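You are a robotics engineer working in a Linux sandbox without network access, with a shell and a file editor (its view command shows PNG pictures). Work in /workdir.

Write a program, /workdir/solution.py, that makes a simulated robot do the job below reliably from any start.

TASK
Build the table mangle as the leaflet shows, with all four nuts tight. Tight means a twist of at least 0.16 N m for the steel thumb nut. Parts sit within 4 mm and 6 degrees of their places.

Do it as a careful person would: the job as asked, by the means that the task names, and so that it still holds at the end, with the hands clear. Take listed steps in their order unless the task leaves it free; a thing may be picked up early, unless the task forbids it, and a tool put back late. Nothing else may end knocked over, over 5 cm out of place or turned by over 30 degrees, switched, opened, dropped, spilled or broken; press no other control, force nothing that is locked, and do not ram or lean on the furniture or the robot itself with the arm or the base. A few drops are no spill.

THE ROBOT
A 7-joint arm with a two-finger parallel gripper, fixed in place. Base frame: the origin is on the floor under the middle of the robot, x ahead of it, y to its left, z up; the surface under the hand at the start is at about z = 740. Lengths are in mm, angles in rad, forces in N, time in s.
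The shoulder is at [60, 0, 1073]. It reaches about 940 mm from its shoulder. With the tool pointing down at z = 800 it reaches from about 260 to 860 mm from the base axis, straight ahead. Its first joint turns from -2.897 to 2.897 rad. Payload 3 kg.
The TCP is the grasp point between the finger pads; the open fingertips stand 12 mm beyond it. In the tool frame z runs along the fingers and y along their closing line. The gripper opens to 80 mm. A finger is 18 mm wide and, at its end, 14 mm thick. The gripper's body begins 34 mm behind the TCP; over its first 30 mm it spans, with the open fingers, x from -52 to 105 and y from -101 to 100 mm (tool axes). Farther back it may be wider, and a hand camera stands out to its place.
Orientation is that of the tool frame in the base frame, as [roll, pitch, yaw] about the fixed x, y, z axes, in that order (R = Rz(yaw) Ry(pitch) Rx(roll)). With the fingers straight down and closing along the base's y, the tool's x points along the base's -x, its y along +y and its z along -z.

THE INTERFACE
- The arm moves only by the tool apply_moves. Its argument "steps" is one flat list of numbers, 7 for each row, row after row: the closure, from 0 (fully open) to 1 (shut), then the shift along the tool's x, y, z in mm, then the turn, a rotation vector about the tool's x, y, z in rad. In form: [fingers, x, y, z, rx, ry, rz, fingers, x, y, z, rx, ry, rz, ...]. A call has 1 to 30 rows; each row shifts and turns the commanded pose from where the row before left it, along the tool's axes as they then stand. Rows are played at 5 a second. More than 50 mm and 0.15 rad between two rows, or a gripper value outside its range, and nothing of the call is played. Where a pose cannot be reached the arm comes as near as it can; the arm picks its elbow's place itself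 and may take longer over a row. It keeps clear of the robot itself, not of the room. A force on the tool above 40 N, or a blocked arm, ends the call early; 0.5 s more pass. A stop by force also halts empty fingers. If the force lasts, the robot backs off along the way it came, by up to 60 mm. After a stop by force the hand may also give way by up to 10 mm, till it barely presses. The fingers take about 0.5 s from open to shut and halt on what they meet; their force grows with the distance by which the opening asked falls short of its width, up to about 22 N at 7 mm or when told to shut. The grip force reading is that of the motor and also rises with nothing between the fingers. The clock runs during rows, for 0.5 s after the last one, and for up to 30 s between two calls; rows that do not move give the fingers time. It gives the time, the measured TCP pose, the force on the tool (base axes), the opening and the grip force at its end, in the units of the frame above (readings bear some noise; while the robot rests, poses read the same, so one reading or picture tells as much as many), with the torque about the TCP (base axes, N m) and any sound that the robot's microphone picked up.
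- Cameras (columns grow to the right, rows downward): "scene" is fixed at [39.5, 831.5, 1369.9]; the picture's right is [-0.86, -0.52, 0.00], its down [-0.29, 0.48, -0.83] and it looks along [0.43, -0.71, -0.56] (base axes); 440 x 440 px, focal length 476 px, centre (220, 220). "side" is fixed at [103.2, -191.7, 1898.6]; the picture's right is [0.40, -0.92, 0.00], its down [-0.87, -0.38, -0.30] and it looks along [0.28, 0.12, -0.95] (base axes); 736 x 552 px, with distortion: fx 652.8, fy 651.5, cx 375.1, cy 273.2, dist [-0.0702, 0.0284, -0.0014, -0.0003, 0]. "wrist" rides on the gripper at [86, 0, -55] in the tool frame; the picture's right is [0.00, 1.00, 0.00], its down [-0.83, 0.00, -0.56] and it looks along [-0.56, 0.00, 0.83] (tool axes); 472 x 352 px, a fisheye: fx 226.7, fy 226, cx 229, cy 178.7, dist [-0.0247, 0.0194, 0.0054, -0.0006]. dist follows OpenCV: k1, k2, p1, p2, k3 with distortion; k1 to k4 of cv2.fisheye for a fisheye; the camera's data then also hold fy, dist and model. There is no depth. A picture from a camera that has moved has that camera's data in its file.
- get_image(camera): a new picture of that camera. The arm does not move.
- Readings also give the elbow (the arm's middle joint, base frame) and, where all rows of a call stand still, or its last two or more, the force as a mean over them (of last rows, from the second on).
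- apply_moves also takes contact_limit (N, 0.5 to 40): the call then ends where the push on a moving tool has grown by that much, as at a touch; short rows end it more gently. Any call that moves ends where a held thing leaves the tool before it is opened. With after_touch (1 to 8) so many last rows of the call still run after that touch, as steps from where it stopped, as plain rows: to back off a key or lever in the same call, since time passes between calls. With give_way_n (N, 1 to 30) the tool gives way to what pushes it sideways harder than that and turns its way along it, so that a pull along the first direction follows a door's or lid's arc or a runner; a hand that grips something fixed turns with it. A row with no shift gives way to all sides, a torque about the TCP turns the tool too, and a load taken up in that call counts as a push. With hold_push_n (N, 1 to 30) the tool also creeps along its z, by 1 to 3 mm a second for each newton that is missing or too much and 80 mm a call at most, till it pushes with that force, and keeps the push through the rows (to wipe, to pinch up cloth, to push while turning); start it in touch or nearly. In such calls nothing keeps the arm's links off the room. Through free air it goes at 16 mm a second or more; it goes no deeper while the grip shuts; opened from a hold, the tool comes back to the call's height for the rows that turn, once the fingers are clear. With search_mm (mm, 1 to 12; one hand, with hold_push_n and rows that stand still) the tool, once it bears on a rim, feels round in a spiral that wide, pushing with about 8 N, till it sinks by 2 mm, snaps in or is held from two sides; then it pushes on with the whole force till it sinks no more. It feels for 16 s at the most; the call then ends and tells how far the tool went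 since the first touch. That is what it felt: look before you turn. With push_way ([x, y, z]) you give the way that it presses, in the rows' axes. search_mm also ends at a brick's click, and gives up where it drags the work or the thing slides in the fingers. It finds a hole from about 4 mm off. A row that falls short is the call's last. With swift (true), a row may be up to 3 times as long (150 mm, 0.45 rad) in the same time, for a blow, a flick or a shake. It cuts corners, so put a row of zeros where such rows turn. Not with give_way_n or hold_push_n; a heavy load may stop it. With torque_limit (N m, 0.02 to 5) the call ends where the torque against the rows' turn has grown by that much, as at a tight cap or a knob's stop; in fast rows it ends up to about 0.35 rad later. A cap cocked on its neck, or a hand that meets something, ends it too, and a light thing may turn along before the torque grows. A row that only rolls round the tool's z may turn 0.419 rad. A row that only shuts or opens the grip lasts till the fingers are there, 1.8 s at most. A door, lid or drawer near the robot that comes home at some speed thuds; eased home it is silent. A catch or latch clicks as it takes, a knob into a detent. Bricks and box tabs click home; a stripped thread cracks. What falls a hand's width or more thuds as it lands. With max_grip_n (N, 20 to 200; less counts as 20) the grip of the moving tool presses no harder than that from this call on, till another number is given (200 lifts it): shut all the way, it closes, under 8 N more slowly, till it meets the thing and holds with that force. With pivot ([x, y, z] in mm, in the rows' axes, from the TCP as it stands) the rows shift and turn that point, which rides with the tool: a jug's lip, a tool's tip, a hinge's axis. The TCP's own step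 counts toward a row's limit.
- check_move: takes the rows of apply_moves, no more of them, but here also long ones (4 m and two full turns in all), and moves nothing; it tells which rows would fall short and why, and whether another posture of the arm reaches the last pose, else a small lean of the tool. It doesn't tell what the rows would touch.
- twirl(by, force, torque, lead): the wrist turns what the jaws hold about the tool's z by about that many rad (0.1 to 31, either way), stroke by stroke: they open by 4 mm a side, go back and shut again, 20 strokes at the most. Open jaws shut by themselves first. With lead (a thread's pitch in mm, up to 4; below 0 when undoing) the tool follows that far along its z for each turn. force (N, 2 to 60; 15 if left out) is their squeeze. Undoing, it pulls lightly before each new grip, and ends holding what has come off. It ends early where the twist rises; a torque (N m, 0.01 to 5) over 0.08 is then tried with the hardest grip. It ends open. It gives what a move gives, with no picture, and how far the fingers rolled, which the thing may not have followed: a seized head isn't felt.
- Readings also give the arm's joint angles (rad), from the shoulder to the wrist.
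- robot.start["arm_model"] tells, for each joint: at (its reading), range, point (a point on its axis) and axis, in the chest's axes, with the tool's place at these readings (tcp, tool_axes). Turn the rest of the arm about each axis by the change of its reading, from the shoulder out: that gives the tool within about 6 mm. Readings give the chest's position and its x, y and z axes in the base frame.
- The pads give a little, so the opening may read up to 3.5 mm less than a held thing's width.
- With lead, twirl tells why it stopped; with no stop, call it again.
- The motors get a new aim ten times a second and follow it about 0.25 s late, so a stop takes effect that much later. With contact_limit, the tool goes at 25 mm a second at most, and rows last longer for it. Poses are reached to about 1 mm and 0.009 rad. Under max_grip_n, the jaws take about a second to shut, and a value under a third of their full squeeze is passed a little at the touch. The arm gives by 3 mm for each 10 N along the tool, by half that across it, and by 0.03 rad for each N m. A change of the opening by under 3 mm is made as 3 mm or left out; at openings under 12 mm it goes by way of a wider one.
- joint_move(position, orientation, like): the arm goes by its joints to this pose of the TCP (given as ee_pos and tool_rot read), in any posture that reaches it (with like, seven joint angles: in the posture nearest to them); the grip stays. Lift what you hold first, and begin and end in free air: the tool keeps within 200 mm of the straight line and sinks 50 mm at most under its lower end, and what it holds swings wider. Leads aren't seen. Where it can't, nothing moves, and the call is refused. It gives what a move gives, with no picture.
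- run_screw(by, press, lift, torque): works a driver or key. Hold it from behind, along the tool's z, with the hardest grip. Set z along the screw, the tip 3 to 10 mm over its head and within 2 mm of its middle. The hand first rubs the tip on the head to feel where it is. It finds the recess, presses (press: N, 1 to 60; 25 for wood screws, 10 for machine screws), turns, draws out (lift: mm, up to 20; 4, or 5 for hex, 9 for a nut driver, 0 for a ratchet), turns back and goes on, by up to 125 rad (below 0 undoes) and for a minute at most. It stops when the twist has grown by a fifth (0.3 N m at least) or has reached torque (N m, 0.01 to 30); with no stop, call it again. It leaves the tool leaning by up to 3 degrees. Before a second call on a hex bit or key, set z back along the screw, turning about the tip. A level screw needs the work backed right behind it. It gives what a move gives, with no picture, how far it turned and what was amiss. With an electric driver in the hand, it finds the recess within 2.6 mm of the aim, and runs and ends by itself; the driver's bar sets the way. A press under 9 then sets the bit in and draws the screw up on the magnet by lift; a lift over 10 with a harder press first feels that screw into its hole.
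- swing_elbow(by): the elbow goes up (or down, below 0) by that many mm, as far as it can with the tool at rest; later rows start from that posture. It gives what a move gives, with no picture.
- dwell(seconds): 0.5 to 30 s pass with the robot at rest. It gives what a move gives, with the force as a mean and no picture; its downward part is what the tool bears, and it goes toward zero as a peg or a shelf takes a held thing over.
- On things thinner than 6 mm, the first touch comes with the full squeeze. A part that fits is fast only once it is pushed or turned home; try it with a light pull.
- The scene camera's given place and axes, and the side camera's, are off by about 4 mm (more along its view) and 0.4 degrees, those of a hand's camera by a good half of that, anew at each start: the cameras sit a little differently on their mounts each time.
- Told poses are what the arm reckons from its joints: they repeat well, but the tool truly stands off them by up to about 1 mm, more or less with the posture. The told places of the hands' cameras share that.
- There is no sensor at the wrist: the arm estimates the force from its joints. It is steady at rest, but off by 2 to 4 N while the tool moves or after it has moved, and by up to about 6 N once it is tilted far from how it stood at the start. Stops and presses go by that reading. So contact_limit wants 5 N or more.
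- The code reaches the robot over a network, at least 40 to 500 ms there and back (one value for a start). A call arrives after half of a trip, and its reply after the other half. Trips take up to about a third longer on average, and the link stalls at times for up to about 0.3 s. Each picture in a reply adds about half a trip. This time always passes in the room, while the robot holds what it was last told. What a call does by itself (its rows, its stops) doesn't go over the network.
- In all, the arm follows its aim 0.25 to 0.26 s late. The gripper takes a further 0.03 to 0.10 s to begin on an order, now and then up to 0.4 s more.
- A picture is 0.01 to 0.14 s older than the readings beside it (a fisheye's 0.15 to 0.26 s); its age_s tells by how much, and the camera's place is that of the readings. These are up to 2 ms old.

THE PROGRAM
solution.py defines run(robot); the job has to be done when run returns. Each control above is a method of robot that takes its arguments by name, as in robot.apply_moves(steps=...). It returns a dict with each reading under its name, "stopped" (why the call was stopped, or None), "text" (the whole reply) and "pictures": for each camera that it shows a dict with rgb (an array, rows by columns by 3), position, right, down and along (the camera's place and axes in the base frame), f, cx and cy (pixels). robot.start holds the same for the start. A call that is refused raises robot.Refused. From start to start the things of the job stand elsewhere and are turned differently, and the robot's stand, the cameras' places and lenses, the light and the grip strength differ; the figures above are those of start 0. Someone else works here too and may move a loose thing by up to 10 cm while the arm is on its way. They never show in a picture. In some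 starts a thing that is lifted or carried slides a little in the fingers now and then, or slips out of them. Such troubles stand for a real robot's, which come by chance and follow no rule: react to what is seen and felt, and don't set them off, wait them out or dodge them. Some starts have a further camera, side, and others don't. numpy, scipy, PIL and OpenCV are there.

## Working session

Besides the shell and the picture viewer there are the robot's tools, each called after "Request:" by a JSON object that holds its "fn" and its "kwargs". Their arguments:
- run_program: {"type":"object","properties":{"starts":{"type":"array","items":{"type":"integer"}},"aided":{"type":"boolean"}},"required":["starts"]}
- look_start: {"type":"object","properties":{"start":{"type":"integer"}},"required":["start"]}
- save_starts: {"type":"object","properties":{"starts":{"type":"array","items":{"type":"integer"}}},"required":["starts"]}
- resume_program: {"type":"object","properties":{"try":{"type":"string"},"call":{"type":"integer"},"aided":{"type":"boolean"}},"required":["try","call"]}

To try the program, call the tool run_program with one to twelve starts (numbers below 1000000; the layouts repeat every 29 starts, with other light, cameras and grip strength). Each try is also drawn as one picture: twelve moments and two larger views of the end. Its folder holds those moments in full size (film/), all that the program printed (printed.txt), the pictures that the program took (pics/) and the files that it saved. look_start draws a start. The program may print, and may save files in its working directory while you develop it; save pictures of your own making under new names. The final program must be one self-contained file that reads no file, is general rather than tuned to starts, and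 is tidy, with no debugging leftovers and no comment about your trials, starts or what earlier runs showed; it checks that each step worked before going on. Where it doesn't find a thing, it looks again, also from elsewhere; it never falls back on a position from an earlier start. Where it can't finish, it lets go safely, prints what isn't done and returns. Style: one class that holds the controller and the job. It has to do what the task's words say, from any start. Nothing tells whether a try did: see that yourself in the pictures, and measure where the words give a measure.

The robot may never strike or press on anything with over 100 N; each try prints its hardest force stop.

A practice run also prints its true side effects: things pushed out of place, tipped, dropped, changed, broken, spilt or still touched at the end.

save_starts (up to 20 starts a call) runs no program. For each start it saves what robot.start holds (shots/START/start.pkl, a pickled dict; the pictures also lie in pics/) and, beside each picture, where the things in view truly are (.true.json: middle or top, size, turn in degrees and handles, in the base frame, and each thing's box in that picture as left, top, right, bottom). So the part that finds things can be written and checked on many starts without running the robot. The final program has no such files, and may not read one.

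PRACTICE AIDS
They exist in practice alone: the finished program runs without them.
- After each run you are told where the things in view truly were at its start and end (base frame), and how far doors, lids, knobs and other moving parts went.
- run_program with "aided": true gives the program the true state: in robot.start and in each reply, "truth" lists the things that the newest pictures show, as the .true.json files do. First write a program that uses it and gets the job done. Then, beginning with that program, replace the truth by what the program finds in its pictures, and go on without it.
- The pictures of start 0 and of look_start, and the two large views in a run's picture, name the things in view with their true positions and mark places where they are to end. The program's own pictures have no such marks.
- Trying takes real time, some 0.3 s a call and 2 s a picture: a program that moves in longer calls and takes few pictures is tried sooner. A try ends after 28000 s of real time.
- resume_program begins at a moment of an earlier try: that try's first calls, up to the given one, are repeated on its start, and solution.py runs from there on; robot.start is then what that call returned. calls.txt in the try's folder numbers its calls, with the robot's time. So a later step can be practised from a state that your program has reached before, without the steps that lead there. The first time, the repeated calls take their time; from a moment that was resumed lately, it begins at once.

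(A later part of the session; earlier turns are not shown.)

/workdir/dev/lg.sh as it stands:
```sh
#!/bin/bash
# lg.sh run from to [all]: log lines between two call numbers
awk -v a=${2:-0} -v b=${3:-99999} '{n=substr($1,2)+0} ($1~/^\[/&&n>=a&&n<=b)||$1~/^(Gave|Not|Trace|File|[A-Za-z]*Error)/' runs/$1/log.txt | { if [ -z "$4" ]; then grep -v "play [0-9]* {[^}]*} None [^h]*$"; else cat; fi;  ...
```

Request:
{"fn": "run_program", "kwargs": {"starts": [0,3,15,27,6,13], "aided": true}}

```text
start 0: the program ran to its end; ended at 2112 s after 681 calls; force stops 0; side effects: none; picture: runs/020_start0/film.png
truly, at the start (base frame, mm): black bearing middle [589.0, 192.0, 752.0], turned -75.0 degrees; black bearing middle [492.0, 327.0, 752.0], turned -17.0 degrees; cream bearing middle [396.0, 352.0, 760.0], turned 100.0 degrees; cream bearing middle [290.0, 344.0, 760.0], turned 75.0 degrees; pressure pad middle [494.0, 507.0, 747.0], turned -97.0 degrees; pressure pad middle [579.0, 405.0, 747.0], turned -86.0 degrees; brass bridge middle [371.0, 447.0, 745.0], turned 117.0 degrees; brass bridge middle [360.0, 263.0, 745.0], turned -12.0 degrees; red buffer middle [421.0, 209.0, 749.0], turned 2.0 degrees; red buffer middle [423.0, 265.0, 749.0], turned -19.0 degrees; red buffer middle [376.0, 12.0, 749.0], turned 0.0 degrees; red buffer middle [297.0, 240.0, 749.0], turned -108.0 degrees; crank roller middle [506.0, -276.0, 784.0], turned -90.0 degrees; plain roller middle [484.0, -386.0, 784.0], turned -90.0 degrees; drip pan middle [299.0, 116.0, 749.0], turned -86.0 degrees; feed board middle [365.0, -122.0, 747.0], turned -84.0 degrees
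truly, at the end (base frame, mm): black bearing middle [494.0, -110.0, 792.0], turned -90.0 degrees; black bearing middle [494.0, 110.0, 792.0], turned -90.0 degrees; cream bearing middle [494.0, 110.0, 825.0], turned 90.0 degrees; cream bearing middle [495.0, -110.0, 825.0], turned -90.0 degrees; pressure pad middle [494.0, -110.0, 852.0], turned -90.0 degrees; pressure pad middle [493.0, 110.0, 852.0], turned -90.0 degrees; brass bridge middle [494.0, -110.0, 882.0], turned 90.0 degrees; brass bridge middle [493.0, 111.0, 882.0], turned -90.0 degrees; red buffer middle [468.0, -110.0, 868.0], turned -70.0 degrees; red buffer middle [519.0, 110.0, 868.0], turned -68.0 degrees; red buffer middle [521.0, -110.0, 868.0], turned -13.0 degrees; red buffer middle [468.0, 110.0, 868.0], turned -180.0 degrees; crank roller middle [495.0, -22.0, 798.0], turned -180.0 degrees; plain roller middle [495.0, 1.0, 838.0], turned 0.0 degrees; drip pan middle [494.0, 0.0, 761.0], turned -90.0 degrees; feed board middle [439.0, -1.0, 809.0], turned 90.0 degrees
calls | 681 | real 1698 cpu 144

start 3: the program ran to its end; ended at 1779 s after 649 calls; force stops 0; side effects: none; picture: runs/020_start3/film.png
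truly, at the start (base frame, mm): black bearing middle [727.0, 141.0, 752.0], turned 63.0 degrees; black bearing middle [548.0, 454.0, 752.0], turned 114.0 degrees; cream bearing middle [726.0, -46.0, 760.0], turned -170.0 degrees; cream bearing middle [412.0, 242.0, 760.0], turned 83.0 degrees; pressure pad middle [427.0, 457.0, 747.0], turned -53.0 degrees; pressure pad middle [733.0, 288.0, 747.0], turned -125.0 degrees; brass bridge middle [575.0, 270.0, 745.0], turned 112.0 degrees; brass bridge middle [671.0, 481.0, 745.0], turned -100.0 degrees; red buffer middle [544.0, 332.0, 749.0], turned 86.0 degrees; red buffer middle [363.0, -2.0, 749.0], turned -14.0 degrees; red buffer middle [645.0, 225.0, 749.0], turned -62.0 degrees; red buffer middle [405.0, 314.0, 749.0], turned 141.0 degrees; crank roller middle [606.0, -326.0, 784.0], turned -90.0 degrees; plain roller middle [584.0, -436.0, 784.0], turned -90.0 degrees; drip pan middle [452.0, 58.0, 749.0], turned 113.0 degrees; feed board middle [433.0, -130.0, 747.0], turned 44.0 degrees
truly, at the end (base frame, mm): black bearing middle [595.0, -160.0, 792.0], turned 90.0 degrees; black bearing middle [595.0, 60.0, 792.0], turned 90.0 degrees; cream bearing middle [595.0, -160.0, 825.0], turned 90.0 degrees; cream bearing middle [594.0, 61.0, 825.0], turned 90.0 degrees; pressure pad middle [595.0, 60.0, 852.0], turned -90.0 degrees; pressure pad middle [593.0, -161.0, 852.0], turned -90.0 degrees; brass bridge middle [593.0, 60.0, 882.0], turned 90.0 degrees; brass bridge middle [593.0, -160.0, 882.0], turned -90.0 degrees; red buffer middle [621.0, 60.0, 868.0], turned 24.0 degrees; red buffer middle [620.0, -160.0, 868.0], turned -38.0 degrees; red buffer middle [568.0, 60.0, 868.0], turned -112.0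 degrees; red buffer middle [568.0, -160.0, 868.0], turned 69.0 degrees; crank roller middle [595.0, -73.0, 798.0], turned -180.0 degrees; plain roller middle [595.0, -49.0, 838.0], turned 0.0 degrees; drip pan middle [594.0, -51.0, 761.0], turned 90.0 degrees; feed board middle [538.0, -51.0, 809.0], turned 90.0 degrees
calls | 649 | real 1414 cpu 96

start 15: the program ran to its end; ended at 1838 s after 630 calls; force stops 0; side effects: none; picture: runs/020_start15/film.png
truly, at the start (base frame, mm): black bearing middle [553.0, 411.0, 752.0], turned -72.0 degrees; black bearing middle [186.0, 663.0, 752.0], turned -9.0 degrees; cream bearing middle [54.0, 504.0, 760.0], turned 52.0 degrees; cream bearing middle [164.0, 393.0, 760.0], turned 147.0 degrees; pressure pad middle [363.0, 777.0, 747.0], turned -152.0 degrees; pressure pad middle [232.0, 470.0, 747.0], turned 46.0 degrees; brass bridge middle [122.0, 605.0, 745.0], turned 76.0 degrees; brass bridge middle [-59.0, 559.0, 745.0], turned -120.0 degrees; red buffer middle [165.0, 538.0, 749.0], turned 112.0 degrees; red buffer middle [57.0, 390.0, 749.0], turned 14.0 degrees; red buffer middle [282.0, 531.0, 749.0], turned 78.0 degrees; red buffer middle [447.0, 554.0, 749.0], turned 17.0 degrees; crank roller middle [659.0, 127.0, 784.0], turned -45.0 degrees; plain roller middle [721.0, 34.0, 784.0], turned -45.0 degrees; drip pan middle [269.0, 273.0, 749.0], turned -26.0 degrees; feed board middle [417.0, 121.0, 747.0], turned -37.0 degrees
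truly, at the end (base frame, mm): black bearing middle [533.0, 236.0, 792.0], turned -45.0 degrees; black bearing middle [378.0, 392.0, 792.0], turned -45.0 degrees; cream bearing middle [378.0, 392.0, 825.0], turned -45.0 degrees; cream bearing middle [533.0, 237.0, 825.0], turned 135.0 degrees; pressure pad middle [533.0, 236.0, 852.0], turned 135.0 degrees; pressure pad middle [378.0, 392.0, 852.0], turned -45.0 degrees; brass bridge middle [533.0, 235.0, 882.0], turned -45.0 degrees; brass bridge middle [378.0, 391.0, 882.0], turned 135.0 degrees; red buffer middle [360.0, 374.0, 868.0], turned 56.0 degrees; red buffer middle [514.0, 218.0, 868.0], turned -48.0 degrees; red buffer middle [396.0, 410.0, 868.0], turned 24.0 degrees; red buffer middle [551.0, 254.0, 868.0], turned -11.0 degrees; crank roller middle [471.0, 298.0, 798.0], turned -135.0 degrees; plain roller middle [456.0, 315.0, 838.0], turned 45.0 degrees; drip pan middle [456.0, 313.0, 761.0], turned -45.0 degrees; feed board middle [416.0, 275.0, 809.0], turned 135.0 degrees
calls | 630 | real 1525 cpu 90

start 27: the program ran to its end; ended at 1891 s after 664 calls; force stops 0; side effects: none; picture: runs/020_start27/film.png
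truly, at the start (base frame, mm): black bearing middle [669.0, 27.0, 752.0], turned 106.0 degrees; black bearing middle [650.0, 97.0, 752.0], turned 90.0 degrees; cream bearing middle [619.0, 235.0, 760.0], turned 22.0 degrees; cream bearing middle [538.0, 293.0, 760.0], turned 173.0 degrees; pressure pad middle [464.0, 542.0, 747.0], turned -136.0 degrees; pressure pad middle [655.0, 441.0, 747.0], turned 41.0 degrees; brass bridge middle [427.0, 271.0, 745.0], turned 4.0 degrees; brass bridge middle [459.0, 370.0, 745.0], turned -8.0 degrees; red buffer middle [515.0, 422.0, 749.0], turned 126.0 degrees; red buffer middle [362.0, 223.0, 749.0], turned 114.0 degrees; red buffer middle [359.0, 331.0, 749.0], turned -67.0 degrees; red buffer middle [307.0, 181.0, 749.0], turned 82.0 degrees; crank roller middle [556.0, -276.0, 784.0], turned -90.0 degrees; plain roller middle [534.0, -386.0, 784.0], turned -90.0 degrees; drip pan middle [412.0, 108.0, 749.0], turned -87.0 degrees; feed board middle [375.0, -87.0, 747.0], turned -3.0 degrees
truly, at the end (base frame, mm): black bearing middle [544.0, 109.0, 792.0], turned 90.0 degrees; black bearing middle [544.0, -111.0, 792.0], turned -90.0 degrees; cream bearing middle [545.0, -110.0, 825.0], turned -90.0 degrees; cream bearing middle [544.0, 110.0, 825.0], turned 90.0 degrees; pressure pad middle [544.0, 110.0, 852.0], turned 90.0 degrees; pressure pad middle [544.0, -110.0, 852.0], turned -90.0 degrees; brass bridge middle [544.0, -111.0, 882.0], turned -90.0 degrees; brass bridge middle [544.0, 110.0, 882.0], turned -89.0 degrees; red buffer middle [519.0, 110.0, 868.0], turned 59.0 degrees; red buffer middle [518.0, -110.0, 868.0], turned 67.0 degrees; red buffer middle [571.0, 110.0, 868.0], turned -134.0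 degrees; red buffer middle [571.0, -110.0, 868.0], turned 22.0 degrees; crank roller middle [544.0, -22.0, 798.0], turned 180.0 degrees; plain roller middle [545.0, 0.0, 838.0], turned 0.0 degrees; drip pan middle [544.0, -8.0, 764.0], turned 90.0 degrees; feed board middle [489.0, -1.0, 809.0], turned 90.0 degrees
calls | 664 | real 1524 cpu 127

start 6: the program ran to its end; ended at 1813 s after 681 calls; force stops 0; side effects: none; picture: runs/020_start6/film.png
truly, at the start (base frame, mm): black bearing middle [32.0, 745.0, 752.0], turned 40.0 degrees; black bearing middle [242.0, 490.0, 752.0], turned -26.0 degrees; cream bearing middle [363.0, 528.0, 760.0], turned 82.0 degrees; cream bearing middle [81.0, 462.0, 760.0], turned 51.0 degrees; pressure pad middle [89.0, 612.0, 747.0], turned -107.0 degrees; pressure pad middle [-57.0, 711.0, 747.0], turned -73.0 degrees; brass bridge middle [288.0, 624.0, 745.0], turned 25.0 degrees; brass bridge middle [166.0, 807.0, 745.0], turned 65.0 degrees; red buffer middle [235.0, 572.0, 749.0], turned -57.0 degrees; red buffer middle [-36.0, 560.0, 749.0], turned 59.0 degrees; red buffer middle [148.0, 639.0, 749.0], turned 97.0 degrees; red buffer middle [60.0, 397.0, 749.0], turned -93.0 degrees; crank roller middle [588.0, 198.0, 784.0], turned -45.0 degrees; plain roller middle [651.0, 105.0, 784.0], turned -45.0 degrees; drip pan middle [205.0, 345.0, 749.0], turned -48.0 degrees; feed board middle [322.0, 178.0, 747.0], turned -36.0 degrees
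truly, at the end (base frame, mm): black bearing middle [307.0, 463.0, 792.0], turned -45.0 degrees; black bearing middle [463.0, 307.0, 792.0], turned 134.0 degrees; cream bearing middle [462.0, 307.0, 825.0], turned 135.0 degrees; cream bearing middle [307.0, 463.0, 825.0], turned -45.0 degrees; pressure pad middle [307.0, 463.0, 852.0], turned 135.0 degrees; pressure pad middle [462.0, 307.0, 852.0], turned 135.0 degrees; brass bridge middle [307.0, 463.0, 882.0], turned -45.0 degrees; brass bridge middle [462.0, 307.0, 882.0], turned -45.0 degrees; red buffer middle [325.0, 481.0, 868.0], turned -109.0 degrees; red buffer middle [481.0, 326.0, 868.0], turned -14.0 degrees; red buffer middle [288.0, 445.0, 868.0], turned 33.0 degrees; red buffer middle [444.0, 288.0, 868.0], turned -157.0 degrees; crank roller middle [401.0, 369.0, 798.0], turned -135.0 degrees; plain roller middle [384.0, 386.0, 838.0], turned 45.0 degrees; drip pan middle [385.0, 385.0, 761.0], turned -45.0 degrees; feed board middle [346.0, 345.0, 809.0], turned -45.0 degrees
calls | 681 | real 1424 cpu 103

start 13: the program ran to its end; ended at 111 s after 76 calls; force stops 0; side effects: none; picture: runs/020_start13/film.png
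truly, at the start (base frame, mm): black bearing middle [685.0, 187.0, 752.0], turned -92.0 degrees; black bearing middle [426.0, 546.0, 752.0], turned 75.0 degrees; cream bearing middle [389.0, 442.0, 760.0], turned 74.0 degrees; cream bearing middle [490.0, 461.0, 760.0], turned 30.0 degrees; pressure pad middle [343.0, 626.0, 747.0], turned -110.0 degrees; pressure pad middle [629.0, 503.0, 747.0], turned 158.0 degrees; brass bridge middle [668.0, 382.0, 745.0], turned 52.0 degrees; brass bridge middle [712.0, 574.0, 745.0], turned -165.0 degrees; red buffer middle [321.0, 527.0, 749.0], turned -92.0 degrees; red buffer middle [578.0, 330.0, 749.0], turned 57.0 degrees; red buffer middle [502.0, 386.0, 749.0], turned 57.0 degrees; red buffer middle [445.0, 370.0, 749.0], turned 86.0 degrees; crank roller middle [556.0, -126.0, 784.0], turned -90.0 degrees; plain roller middle [534.0, -236.0, 784.0], turned -90.0 degrees; drip pan middle [337.0, 263.0, 749.0], turned -87.0 degrees; feed board middle [364.0, 47.0, 747.0], turned 77.0 degrees
truly, at the end (base frame, mm): black bearing middle [685.0, 187.0, 752.0], turned -92.0 degrees; black bearing middle [426.0, 546.0, 752.0], turned 75.0 degrees; cream bearing middle [389.0, 442.0, 760.0], turned 74.0 degrees; cream bearing middle [490.0, 461.0, 760.0], turned 30.0 degrees; pressure pad middle [343.0, 626.0, 747.0], turned -110.0 degrees; pressure pad middle [629.0, 503.0, 747.0], turned 158.0 degrees; brass bridge middle [668.0, 382.0, 745.0], turned 52.0 degrees; brass bridge middle [695.0, 470.0, 745.0], turned -150.0 degrees; red buffer middle [321.0, 527.0, 749.0], turned -92.0 degrees; red buffer middle [578.0, 330.0, 749.0], turned 57.0 degrees; red buffer middle [502.0, 386.0, 749.0], turned 57.0 degrees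; red buffer middle [445.0, 370.0, 749.0], turned 86.0 degrees; crank roller middle [556.0, -126.0, 784.0], turned -90.0 degrees; plain roller middle [534.0, -236.0, 784.0], turned -90.0 degrees; drip pan middle [337.0, 263.0, 749.0], turned -87.0 degrees; feed board middle [364.0, 47.0, 747.0], turned 77.0 degrees
calls | 76 | real 133 cpu 32 | Gave up: stopped in row 2: the arm was blocked; the commanded pose is now the measured one. | Not built in: black bearing, black bearing, drip pan, crank roller, cream bearing, cream bearing, plain roller | Nuts not checked for tightness: 4
```

```bash
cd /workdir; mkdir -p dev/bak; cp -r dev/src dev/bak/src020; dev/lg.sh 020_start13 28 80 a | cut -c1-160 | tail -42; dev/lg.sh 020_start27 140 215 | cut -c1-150
```

```text
[54] found cream bearing 1.17 False [488.6 460.6 760. ] [0. 0. 1.]
[54] found cream bearing 1.19 False [387.8 442.1 759.8] [0. 0. 1.]
[54] found black bearing 1.22 False [683.3 186.8 751.9] [0. 0. 1.]
[54] found black bearing 1.24 False [424.9 545.7 752.1] [0. 0. 1.]
[54] found thumb nut 1.18 False [629.6 -46.5 747.6] [0. 0. 1.]
[54] found thumb nut 1.08 False [454.2 -350.2 747.4] [0. 0. 1.]
[54] found thumb nut 1.11 False [744.2 -99.1 747.6] [0. 0. 1.]
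[54] found thumb nut 1.00 False [435.1 -27. 747.9] [0. 0. 1.]
[54] STEP 0 black bearing clock 58.4
[54] CLEAR brass bridge
[54] TAKE brass bridge [167. 423.3 5.8] w 76.0 80 lean 37 cost 13.3
[56] play 28 {} None [674.1 564.4 804.4] [-0.4 0.3 -0.4] 80.1 [-3.9, 0.2, 0.3]
[57] hover 1.20 0.89 [0.4 0.8 -0. ]
[58] play 4 {} None [687.9 567.8 787.2] [0.2 -0.3 -0.1] 80.1 [-2.1, 0.8, -1.6]
[59] play 10 L12 None [707.5 572.7 761.1] [0.6 -0.4 0.2] 80.1 [-2.6, 0.6, -0.9]
[60] play 5 L10 None [710.1 574. 757.1] [0.3 0.1 0.2] 80.1 [-1.1, 0.2, -2.3]
[61] play 3 {'max_grip_n': 200} None [710. 574. 757.1] [0.2 0.1 0.2] 75.6 [-1.2, -0.6, -2.2]
[62] play 5 {} None [692.9 568.8 781.5] [0.5 -0.6 0.6] 75.6 [-3.0, 0.1, -2.0]
[64] play 7 {} None [692.8 470.1 782.5] [0.3 0.2 0.1] 75.6 [-1.7, 1.0, -2.5]
[64] LAY brass bridge [150. 320. 6.] [0. 0. 1.]
[65] play 3 {} None [692.8 469.7 769.9] [0.3 -0.2 0.5] 75.6 [-1.4, 0.9, -0.9]
[66] play 10 L10 None [693. 470.1 757.5] [0.5 0.2 0.1] 75.6 [-2.5, -0.9, -2.9]
[67] play 3 {} None [693. 470.1 757.5] [0.5 0.2 0.1] 80.1 [-2.7, -1.3, -1.2]
[68] play 7 {} row 5: the arm was blocked [675.8 461.7 783.2] [14.6 9.9 -22.1] 80.1 [-2.3, 0.3, -1.2]
[68] SETBACK row 5: the arm was blocked
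[69] play 3 {} row 3: the arm was blocked (forearm on something outside) [672.1 461.6 786.2] [1.5 2.9 -5. ] 80.1 [-2.6, 0.3, -1.8]
[69] SETBACK row 3: the arm was blocked (forearm on something outside)
[70] play 2 {} row 2: the arm was blocked [667.1 463.5 791.3] [0.2 4.9 -2.9] 80.1 [-0.9, -0.9, -1.7]
[70] SETBACK row 2: the arm was blocked
[71] play 2 {} row 2: the arm was blocked [662.8 464.6 793.2] [0.9 4.2 -6.1] 80.1 [-2.9, -1.6, -2.1]
[71] SETBACK row 2: the arm was blocked
[72] play 2 {} row 2: the arm was blocked [661. 465.4 793.9] [3.4 3.9 -7.3] 80.1 [-1.6, -1.1, -1.8]
[72] SETBACK row 2: the arm was blocked
[73] play 2 {} row 2: the arm was blocked [655.6 466.6 797.4] [-0.2 4.3 -4.5] 80.1 [-0.6, -0.3, -0.3]
[73] SETBACK row 2: the arm was blocked
[74] play 3 {} row 3: the arm was blocked [651.4 466.4 802.1] [0.9 2.9 -3.3] 80.1 [-2.0, 0.9, -0.6]
[74] SETBACK row 3: the arm was blocked
[75] play 2 {} row 2: the arm was blocked [644.9 467.3 806.8] [-1.3 4. -3.3] 80.1 [-1.5, 0.6, 0.7]
[75] SETBACK row 2: the arm was blocked
Gave up: row 2: the arm was blocked.
Not built in: black bearing, black bearing, drip pan, crank roller, cream bearing, cream bearing, plain roller, pressure pad, pressure pad, red buffer, red buff
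[76] play 2 {} row 2: the arm was blocked [638.1 467.6 814.7] [-1.6 3.4 -0.1] 80.1 [-2.1, 1.7, -0.9]
[141] play 10 L12 row 5: TOUCH [544.4 -110. 839.9] [0.8 -0.1 18.9] 23.7 [2.0, 0.9, -0.9]
[147] seat 0.69 first 0.69 rest 0.42 n118 [-0. 0.1 1.4] 0.1 deg match 0.8
[147] STEP 2 drip pan clock 258.8
[147] TAKE drip pan [-131.6 108.4 9.2] w 60.0 74 lean 0 cost 6.3
[151] gone drip pan [-0.9] [1.]
[151] hover -0.38 0.07 [0.9 0. -0. ]
[151] SETBACK the drip pan is not where it was
[159] found drip pan 1.07 False [347.4 56.7 749.2] [0. 0. 1.]
[159] TAKE drip pan [-196.8 57.2 9.3] w 60.0 74 lean 15 cost 3.9
[163] hover 1.10 0.81 [-0.4 3. -0.4]
[170] LAY drip pan [-190. 60. 9.1] [0. 0. 1.]
[174] TAKE drip pan [-190. 60. 9.1] w 60.0 74 lean 0 cost 5.5
[177] hover 1.01 0.77 [-0.5 -2.7 0.4]
[185] hold 0.50 n81 [0.1 0.1 0. ] [0. -0. -0.1]
[185] slid 0.51 n81 [-0.3 -0.1 -0. ] [0. -0.6 -0.2]
[185] slid 0.50 n80 [-2.6 -0.4 2.3] [-0. -2.3 0. ]
[185] slid 0.61 n106 [-7.9 -0.3 19.5] [0. -0.5 -0.2]
[185] base 0.63 n59 [-0.2 -0. -0. ]
[190] hold 0.65 n107 [0. -0. 0.1] [0. -0.1 -0. ]
[190] slid 0.65 n107 [0. -0. 0.1] [0. -0.1 -0. ]
[190] base 0.56 n84 [-0. 0.2 -0.1]
[194] laid at 0.0 [0.4 -0.3 0.7]
[200] seat 0.64 first 0.59 rest 0.58 n77 [-0.5 -0.9 5.9] 0.8 deg match 0.3
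[203] seat 0.61 first 0.61 rest 0.60 n151 [0.2 -0.5 -0. ] 0.4 deg match 0.2
[203] STEP 3 crank roller clock 373.2
[203] TAKE crank roller [-11.5 -276. 44.8] w 40.0 54 lean 0 cost 0.1
[207] hover 1.13 0.84 [-0.3 -0.1 -0.2]
```

```bash
cd /workdir; dev/lg.sh 020_start0 340 700 | grep -v -E "hold|base|hover" | cut -c1-175 | sed "s/the twist at the wrist rose to the torque asked for/TORQUE/"
```

```text
[345] slid 0.66 n31 [-0. 0. -0.7] [0. 0. 0.]
[348] let go at 0.0
[349] play 17 L12 row 8: TOUCH [520.5 110.4 902.1] [0.8 -1. 27.4] 18.2 [-2.5, 0.3, 0.2]
[350] feel row 3: it sank and bears again, or is held from two sides [-0.6 -0.5 -27.2] [-1.2, -0.4, 0.1]
[357] seat 0.68 first 0.68 rest 0.42 n43 [-0.1 0. -1.1] 0.3 deg match 0.9
[357] STEP 11 red buffer clock 716.4
[357] TAKE red buffer [-73. 209.4 9.2] w 19.6 34 lean 0 cost 0.1
[371] slid 0.62 n30 [0. -0. -1.] [0. 0. 0.]
[373] let go at 0.0
[380] seat 0.72 first 0.72 rest 0.42 n44 [0.1 -0.2 0.2] 0.4 deg match 0.7
[380] STEP 12 red buffer clock 761.8
[380] TAKE red buffer [-118. 12.5 9.2] w 19.6 34 lean 0 cost 0.7
[392] slid 0.60 n31 [0. 0. -0.3] [-0. -0. 0.]
[395] let go at 0.0
[402] seat 0.71 first 0.71 rest 0.42 n45 [0.2 0.3 -0.5] 0.0 deg match 0.9
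[402] STEP 13 brass bridge clock 802.6
[402] TAKE brass bridge [-133.1 263.2 5.2] w 24.0 38 lean 0 cost 0.1
[414] slid 0.80 n70 [-0.7 0.1 -0.2] [0. 0.1 -0. ]
[418] let go at 0.0
[419] play 10 L12 row 8: TOUCH [493.6 111.7 899.1] [0.3 0.3 8.9] 23.7 [0.0, -0.4, -0.7]
[420] feel row 3: it sank and bears again, or is held from two sides [0.5 0.6 -9.1] [0.1, 0.3, -9.1]
[427] seat 0.77 first 0.77 rest 0.33 n74 [0. 0.5 -0.1] 0.0 deg match 0.8
[427] STEP 14 brass bridge clock 848.1
[427] TAKE brass bridge [-122.2 446.7 5.5] w 24.0 38 lean 0 cost 0.4
[441] slid 0.81 n71 [-1.1 0. 0.4] [0. -0.2 0. ]
[445] let go at 0.0
[452] seat 0.82 first 0.82 rest 0.49 n72 [0.3 -0.1 -0.4] 0.3 deg match 0.7
[452] STEP 15 thumb nut clock 894.5
[458] found thumb nut 0.87 True [518.7 150.4 755.1] [0.1 1. -0.2]
[458] TAKE thumb nut [-166. -510.4 8.1] w 25.7 40 lean 0 cost 0.0
[460] would fall short
[460] SETBACK no way to the thumb nut
[461] CLEAR thumb nut
[461] TAKE thumb nut [-49.5 -516.4 8.1] w 25.7 40 lean 0 cost 0.0
[462] would fall short
[462] SETBACK no way to the thumb nut
[463] CLEAR thumb nut
[463] TAKE thumb nut [-238.6 -441.7 8.4] w 25.7 40 lean 0 cost 0.0
[478] slid 0.67 n47 [0. 0.1 -0.2] [0. 0. -0.]
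[482] twirl None [468.6 111.5 908.1] 40.3 ['fingers rolled: 17.977']
[483] twirl None [468.3 111.5 905.2] 39.7 ['fingers rolled: 15.533']
[484] twirl TORQUE [468.5 111.2 904.6] 37.8 ['fingers rolled: 4.381']
[484] nut height 3.3632489649085073
[489] seat 0.72 first 0.72 rest 0.46 n52 [0.2 0.1 1.1] 0.3 deg match 0.4
[489] STEP 16 thumb nut clock 1114.2
[489] CLEAR thumb nut
[489] TAKE thumb nut [-49.5 -516.4 8.1] w 25.7 40 lean 0 cost 0.1
[505] slid 0.50 n44 [0. 0.2 -0.9] [0. -0. 0.]
[505] slid 0.51 n44 [-0. 0.2 -0.9] [0. -0. 0.]
[505] slid 0.36 n47 [-0. -0.1 10.6] [0. 0. 0.]
[505] slid 0.34 n52 [-0.1 -0.7 17.5] [-0. -0. -0.]
[511] twirl None [519.9 111. 903.7] 37.8 ['fingers rolled: 20.246']
[512] twirl TORQUE [519.8 110.9 899.8] 37.8 ['fingers rolled: 17.244']
[512] nut height -0.36918881594999675
[517] seat 0.76 first 0.76 rest 0.45 n46 [0.3 -0.1 1.5] 0.0 deg match 0.8
[517] STEP 17 thumb nut clock 1307.9
[517] CLEAR thumb nut
[517] TAKE thumb nut [-166. -510.4 8.1] w 25.7 40 lean 0 cost 0.1
[530] slid 0.68 n49 [0. -0.2 -0.5] [-0. -0. -0.]
[533] play 6 L8 row 6: TOUCH [467.5 -108.6 908.9] [-0.1 0.4 0.5] 25.6 [0.2, 0.2, -2.9]
[534] twirl None [468.2 -108.6 906.3] 39.4 ['fingers rolled: 17.628']
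[535] twirl None [468.2 -108.6 902.4] 40.3 ['fingers rolled: 18.85']
[536] twirl TORQUE [468.3 -108.7 901.7] 39.7 ['fingers rolled: 1.763']
[536] nut height 1.8202943040435002
[541] seat 0.66 first 0.66 rest 0.50 n52 [0.2 0. 1.1] 0.1 deg match 0.2
[541] STEP 18 thumb nut clock 1498.2
[541] CLEAR thumb nut
[541] SETBACK the thumb nut cannot be taken up
[562] found thumb nut 0.81 False [528.6 148. 752.9] [0. 1. 0.]
[562] SETBACK the thumb nut cannot be taken up
[585] found thumb nut 1.18 False [259.7 -69.9 748. ] [0. 0. 1.]
[585] TAKE thumb nut [-234.7 -70.1 8.3] w 25.7 40 lean 27 cost 4.6
[596] LAY thumb nut [-210. -220. 8.3] [0. 0. 1.]
[600] TAKE thumb nut [-210. -220. 8.3] w 25.7 40 lean 0 cost 0.9
[611] slid 0.64 n45 [0. 0.3 0.1] [0. -0. -0.]
[614] play 6 L8 row 6: TOUCH [520.4 -108.7 908.8] [0.1 0.9 -0.4] 23.7 [-0.7, -2.2, -0.8]
[615] twirl None [519.8 -109. 905.2] 37.8 ['fingers rolled: 17.628']
[616] twirl None [519.7 -108.6 901.7] 37.8 ['fingers rolled: 18.85']
[617] twirl TORQUE [520.6 -108. 901.7] 37.8 ['fingers rolled: 9.512']
[617] nut height 1.0130543888557213
[622] seat 0.72 first 0.72 rest 0.63 n41 [0.2 0.3 0.7] 0.1 deg match 0.4
[622] STEP 19 feed board clock 1891.7
[622] TAKE feed board [-150. -160. 7.3] w 48.0 62 lean 0 cost 0.2
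[634] slid 0.78 n131 [-0.1 0.1 -0.6] [-0. 0. 0.1]
[637] slid 0.84 n133 [-0.2 0. 0.1] [0. -0.1 -0. ]
[647] seat 0.89 first 0.89 rest 0.54 n207 [-0.6 -0.1 0.9] 2.3 deg match 0.8
[653] twirl TORQUE [468.4 111.6 904. ] 40.3 ['fingers rolled: 2.339']
[660] twirl TORQUE [519.5 111.5 901.2] 37.8 ['fingers rolled: 0.017']
[669] twirl TORQUE [468.1 -108.3 902.1] 40.3 ['fingers rolled: 6.004']
[677] twirl TORQUE [520.6 -108.5 901.3] 37.8 ['fingers rolled: 0.017']
```

```bash
cd /workdir; wc -l dev/src/*.py; ls runs | tail -20
```

```text
  202 dev/src/a_geometry.py
  145 dev/src/b_models.py
  164 dev/src/c_vision.py
  242 dev/src/d_detect.py
  163 dev/src/e_arm.py
  150 dev/src/f_grips.py
  633 dev/src/g_job.py
 1699 total
016_start216
016_start223
016_start225
017_start27
018_start0
018_start15
018_start27
018_start3
019_start0
019_start13
019_start15
019_start27
019_start3
019_start6
020_start0
020_start13
020_start15
020_start27
020_start3
020_start6
```

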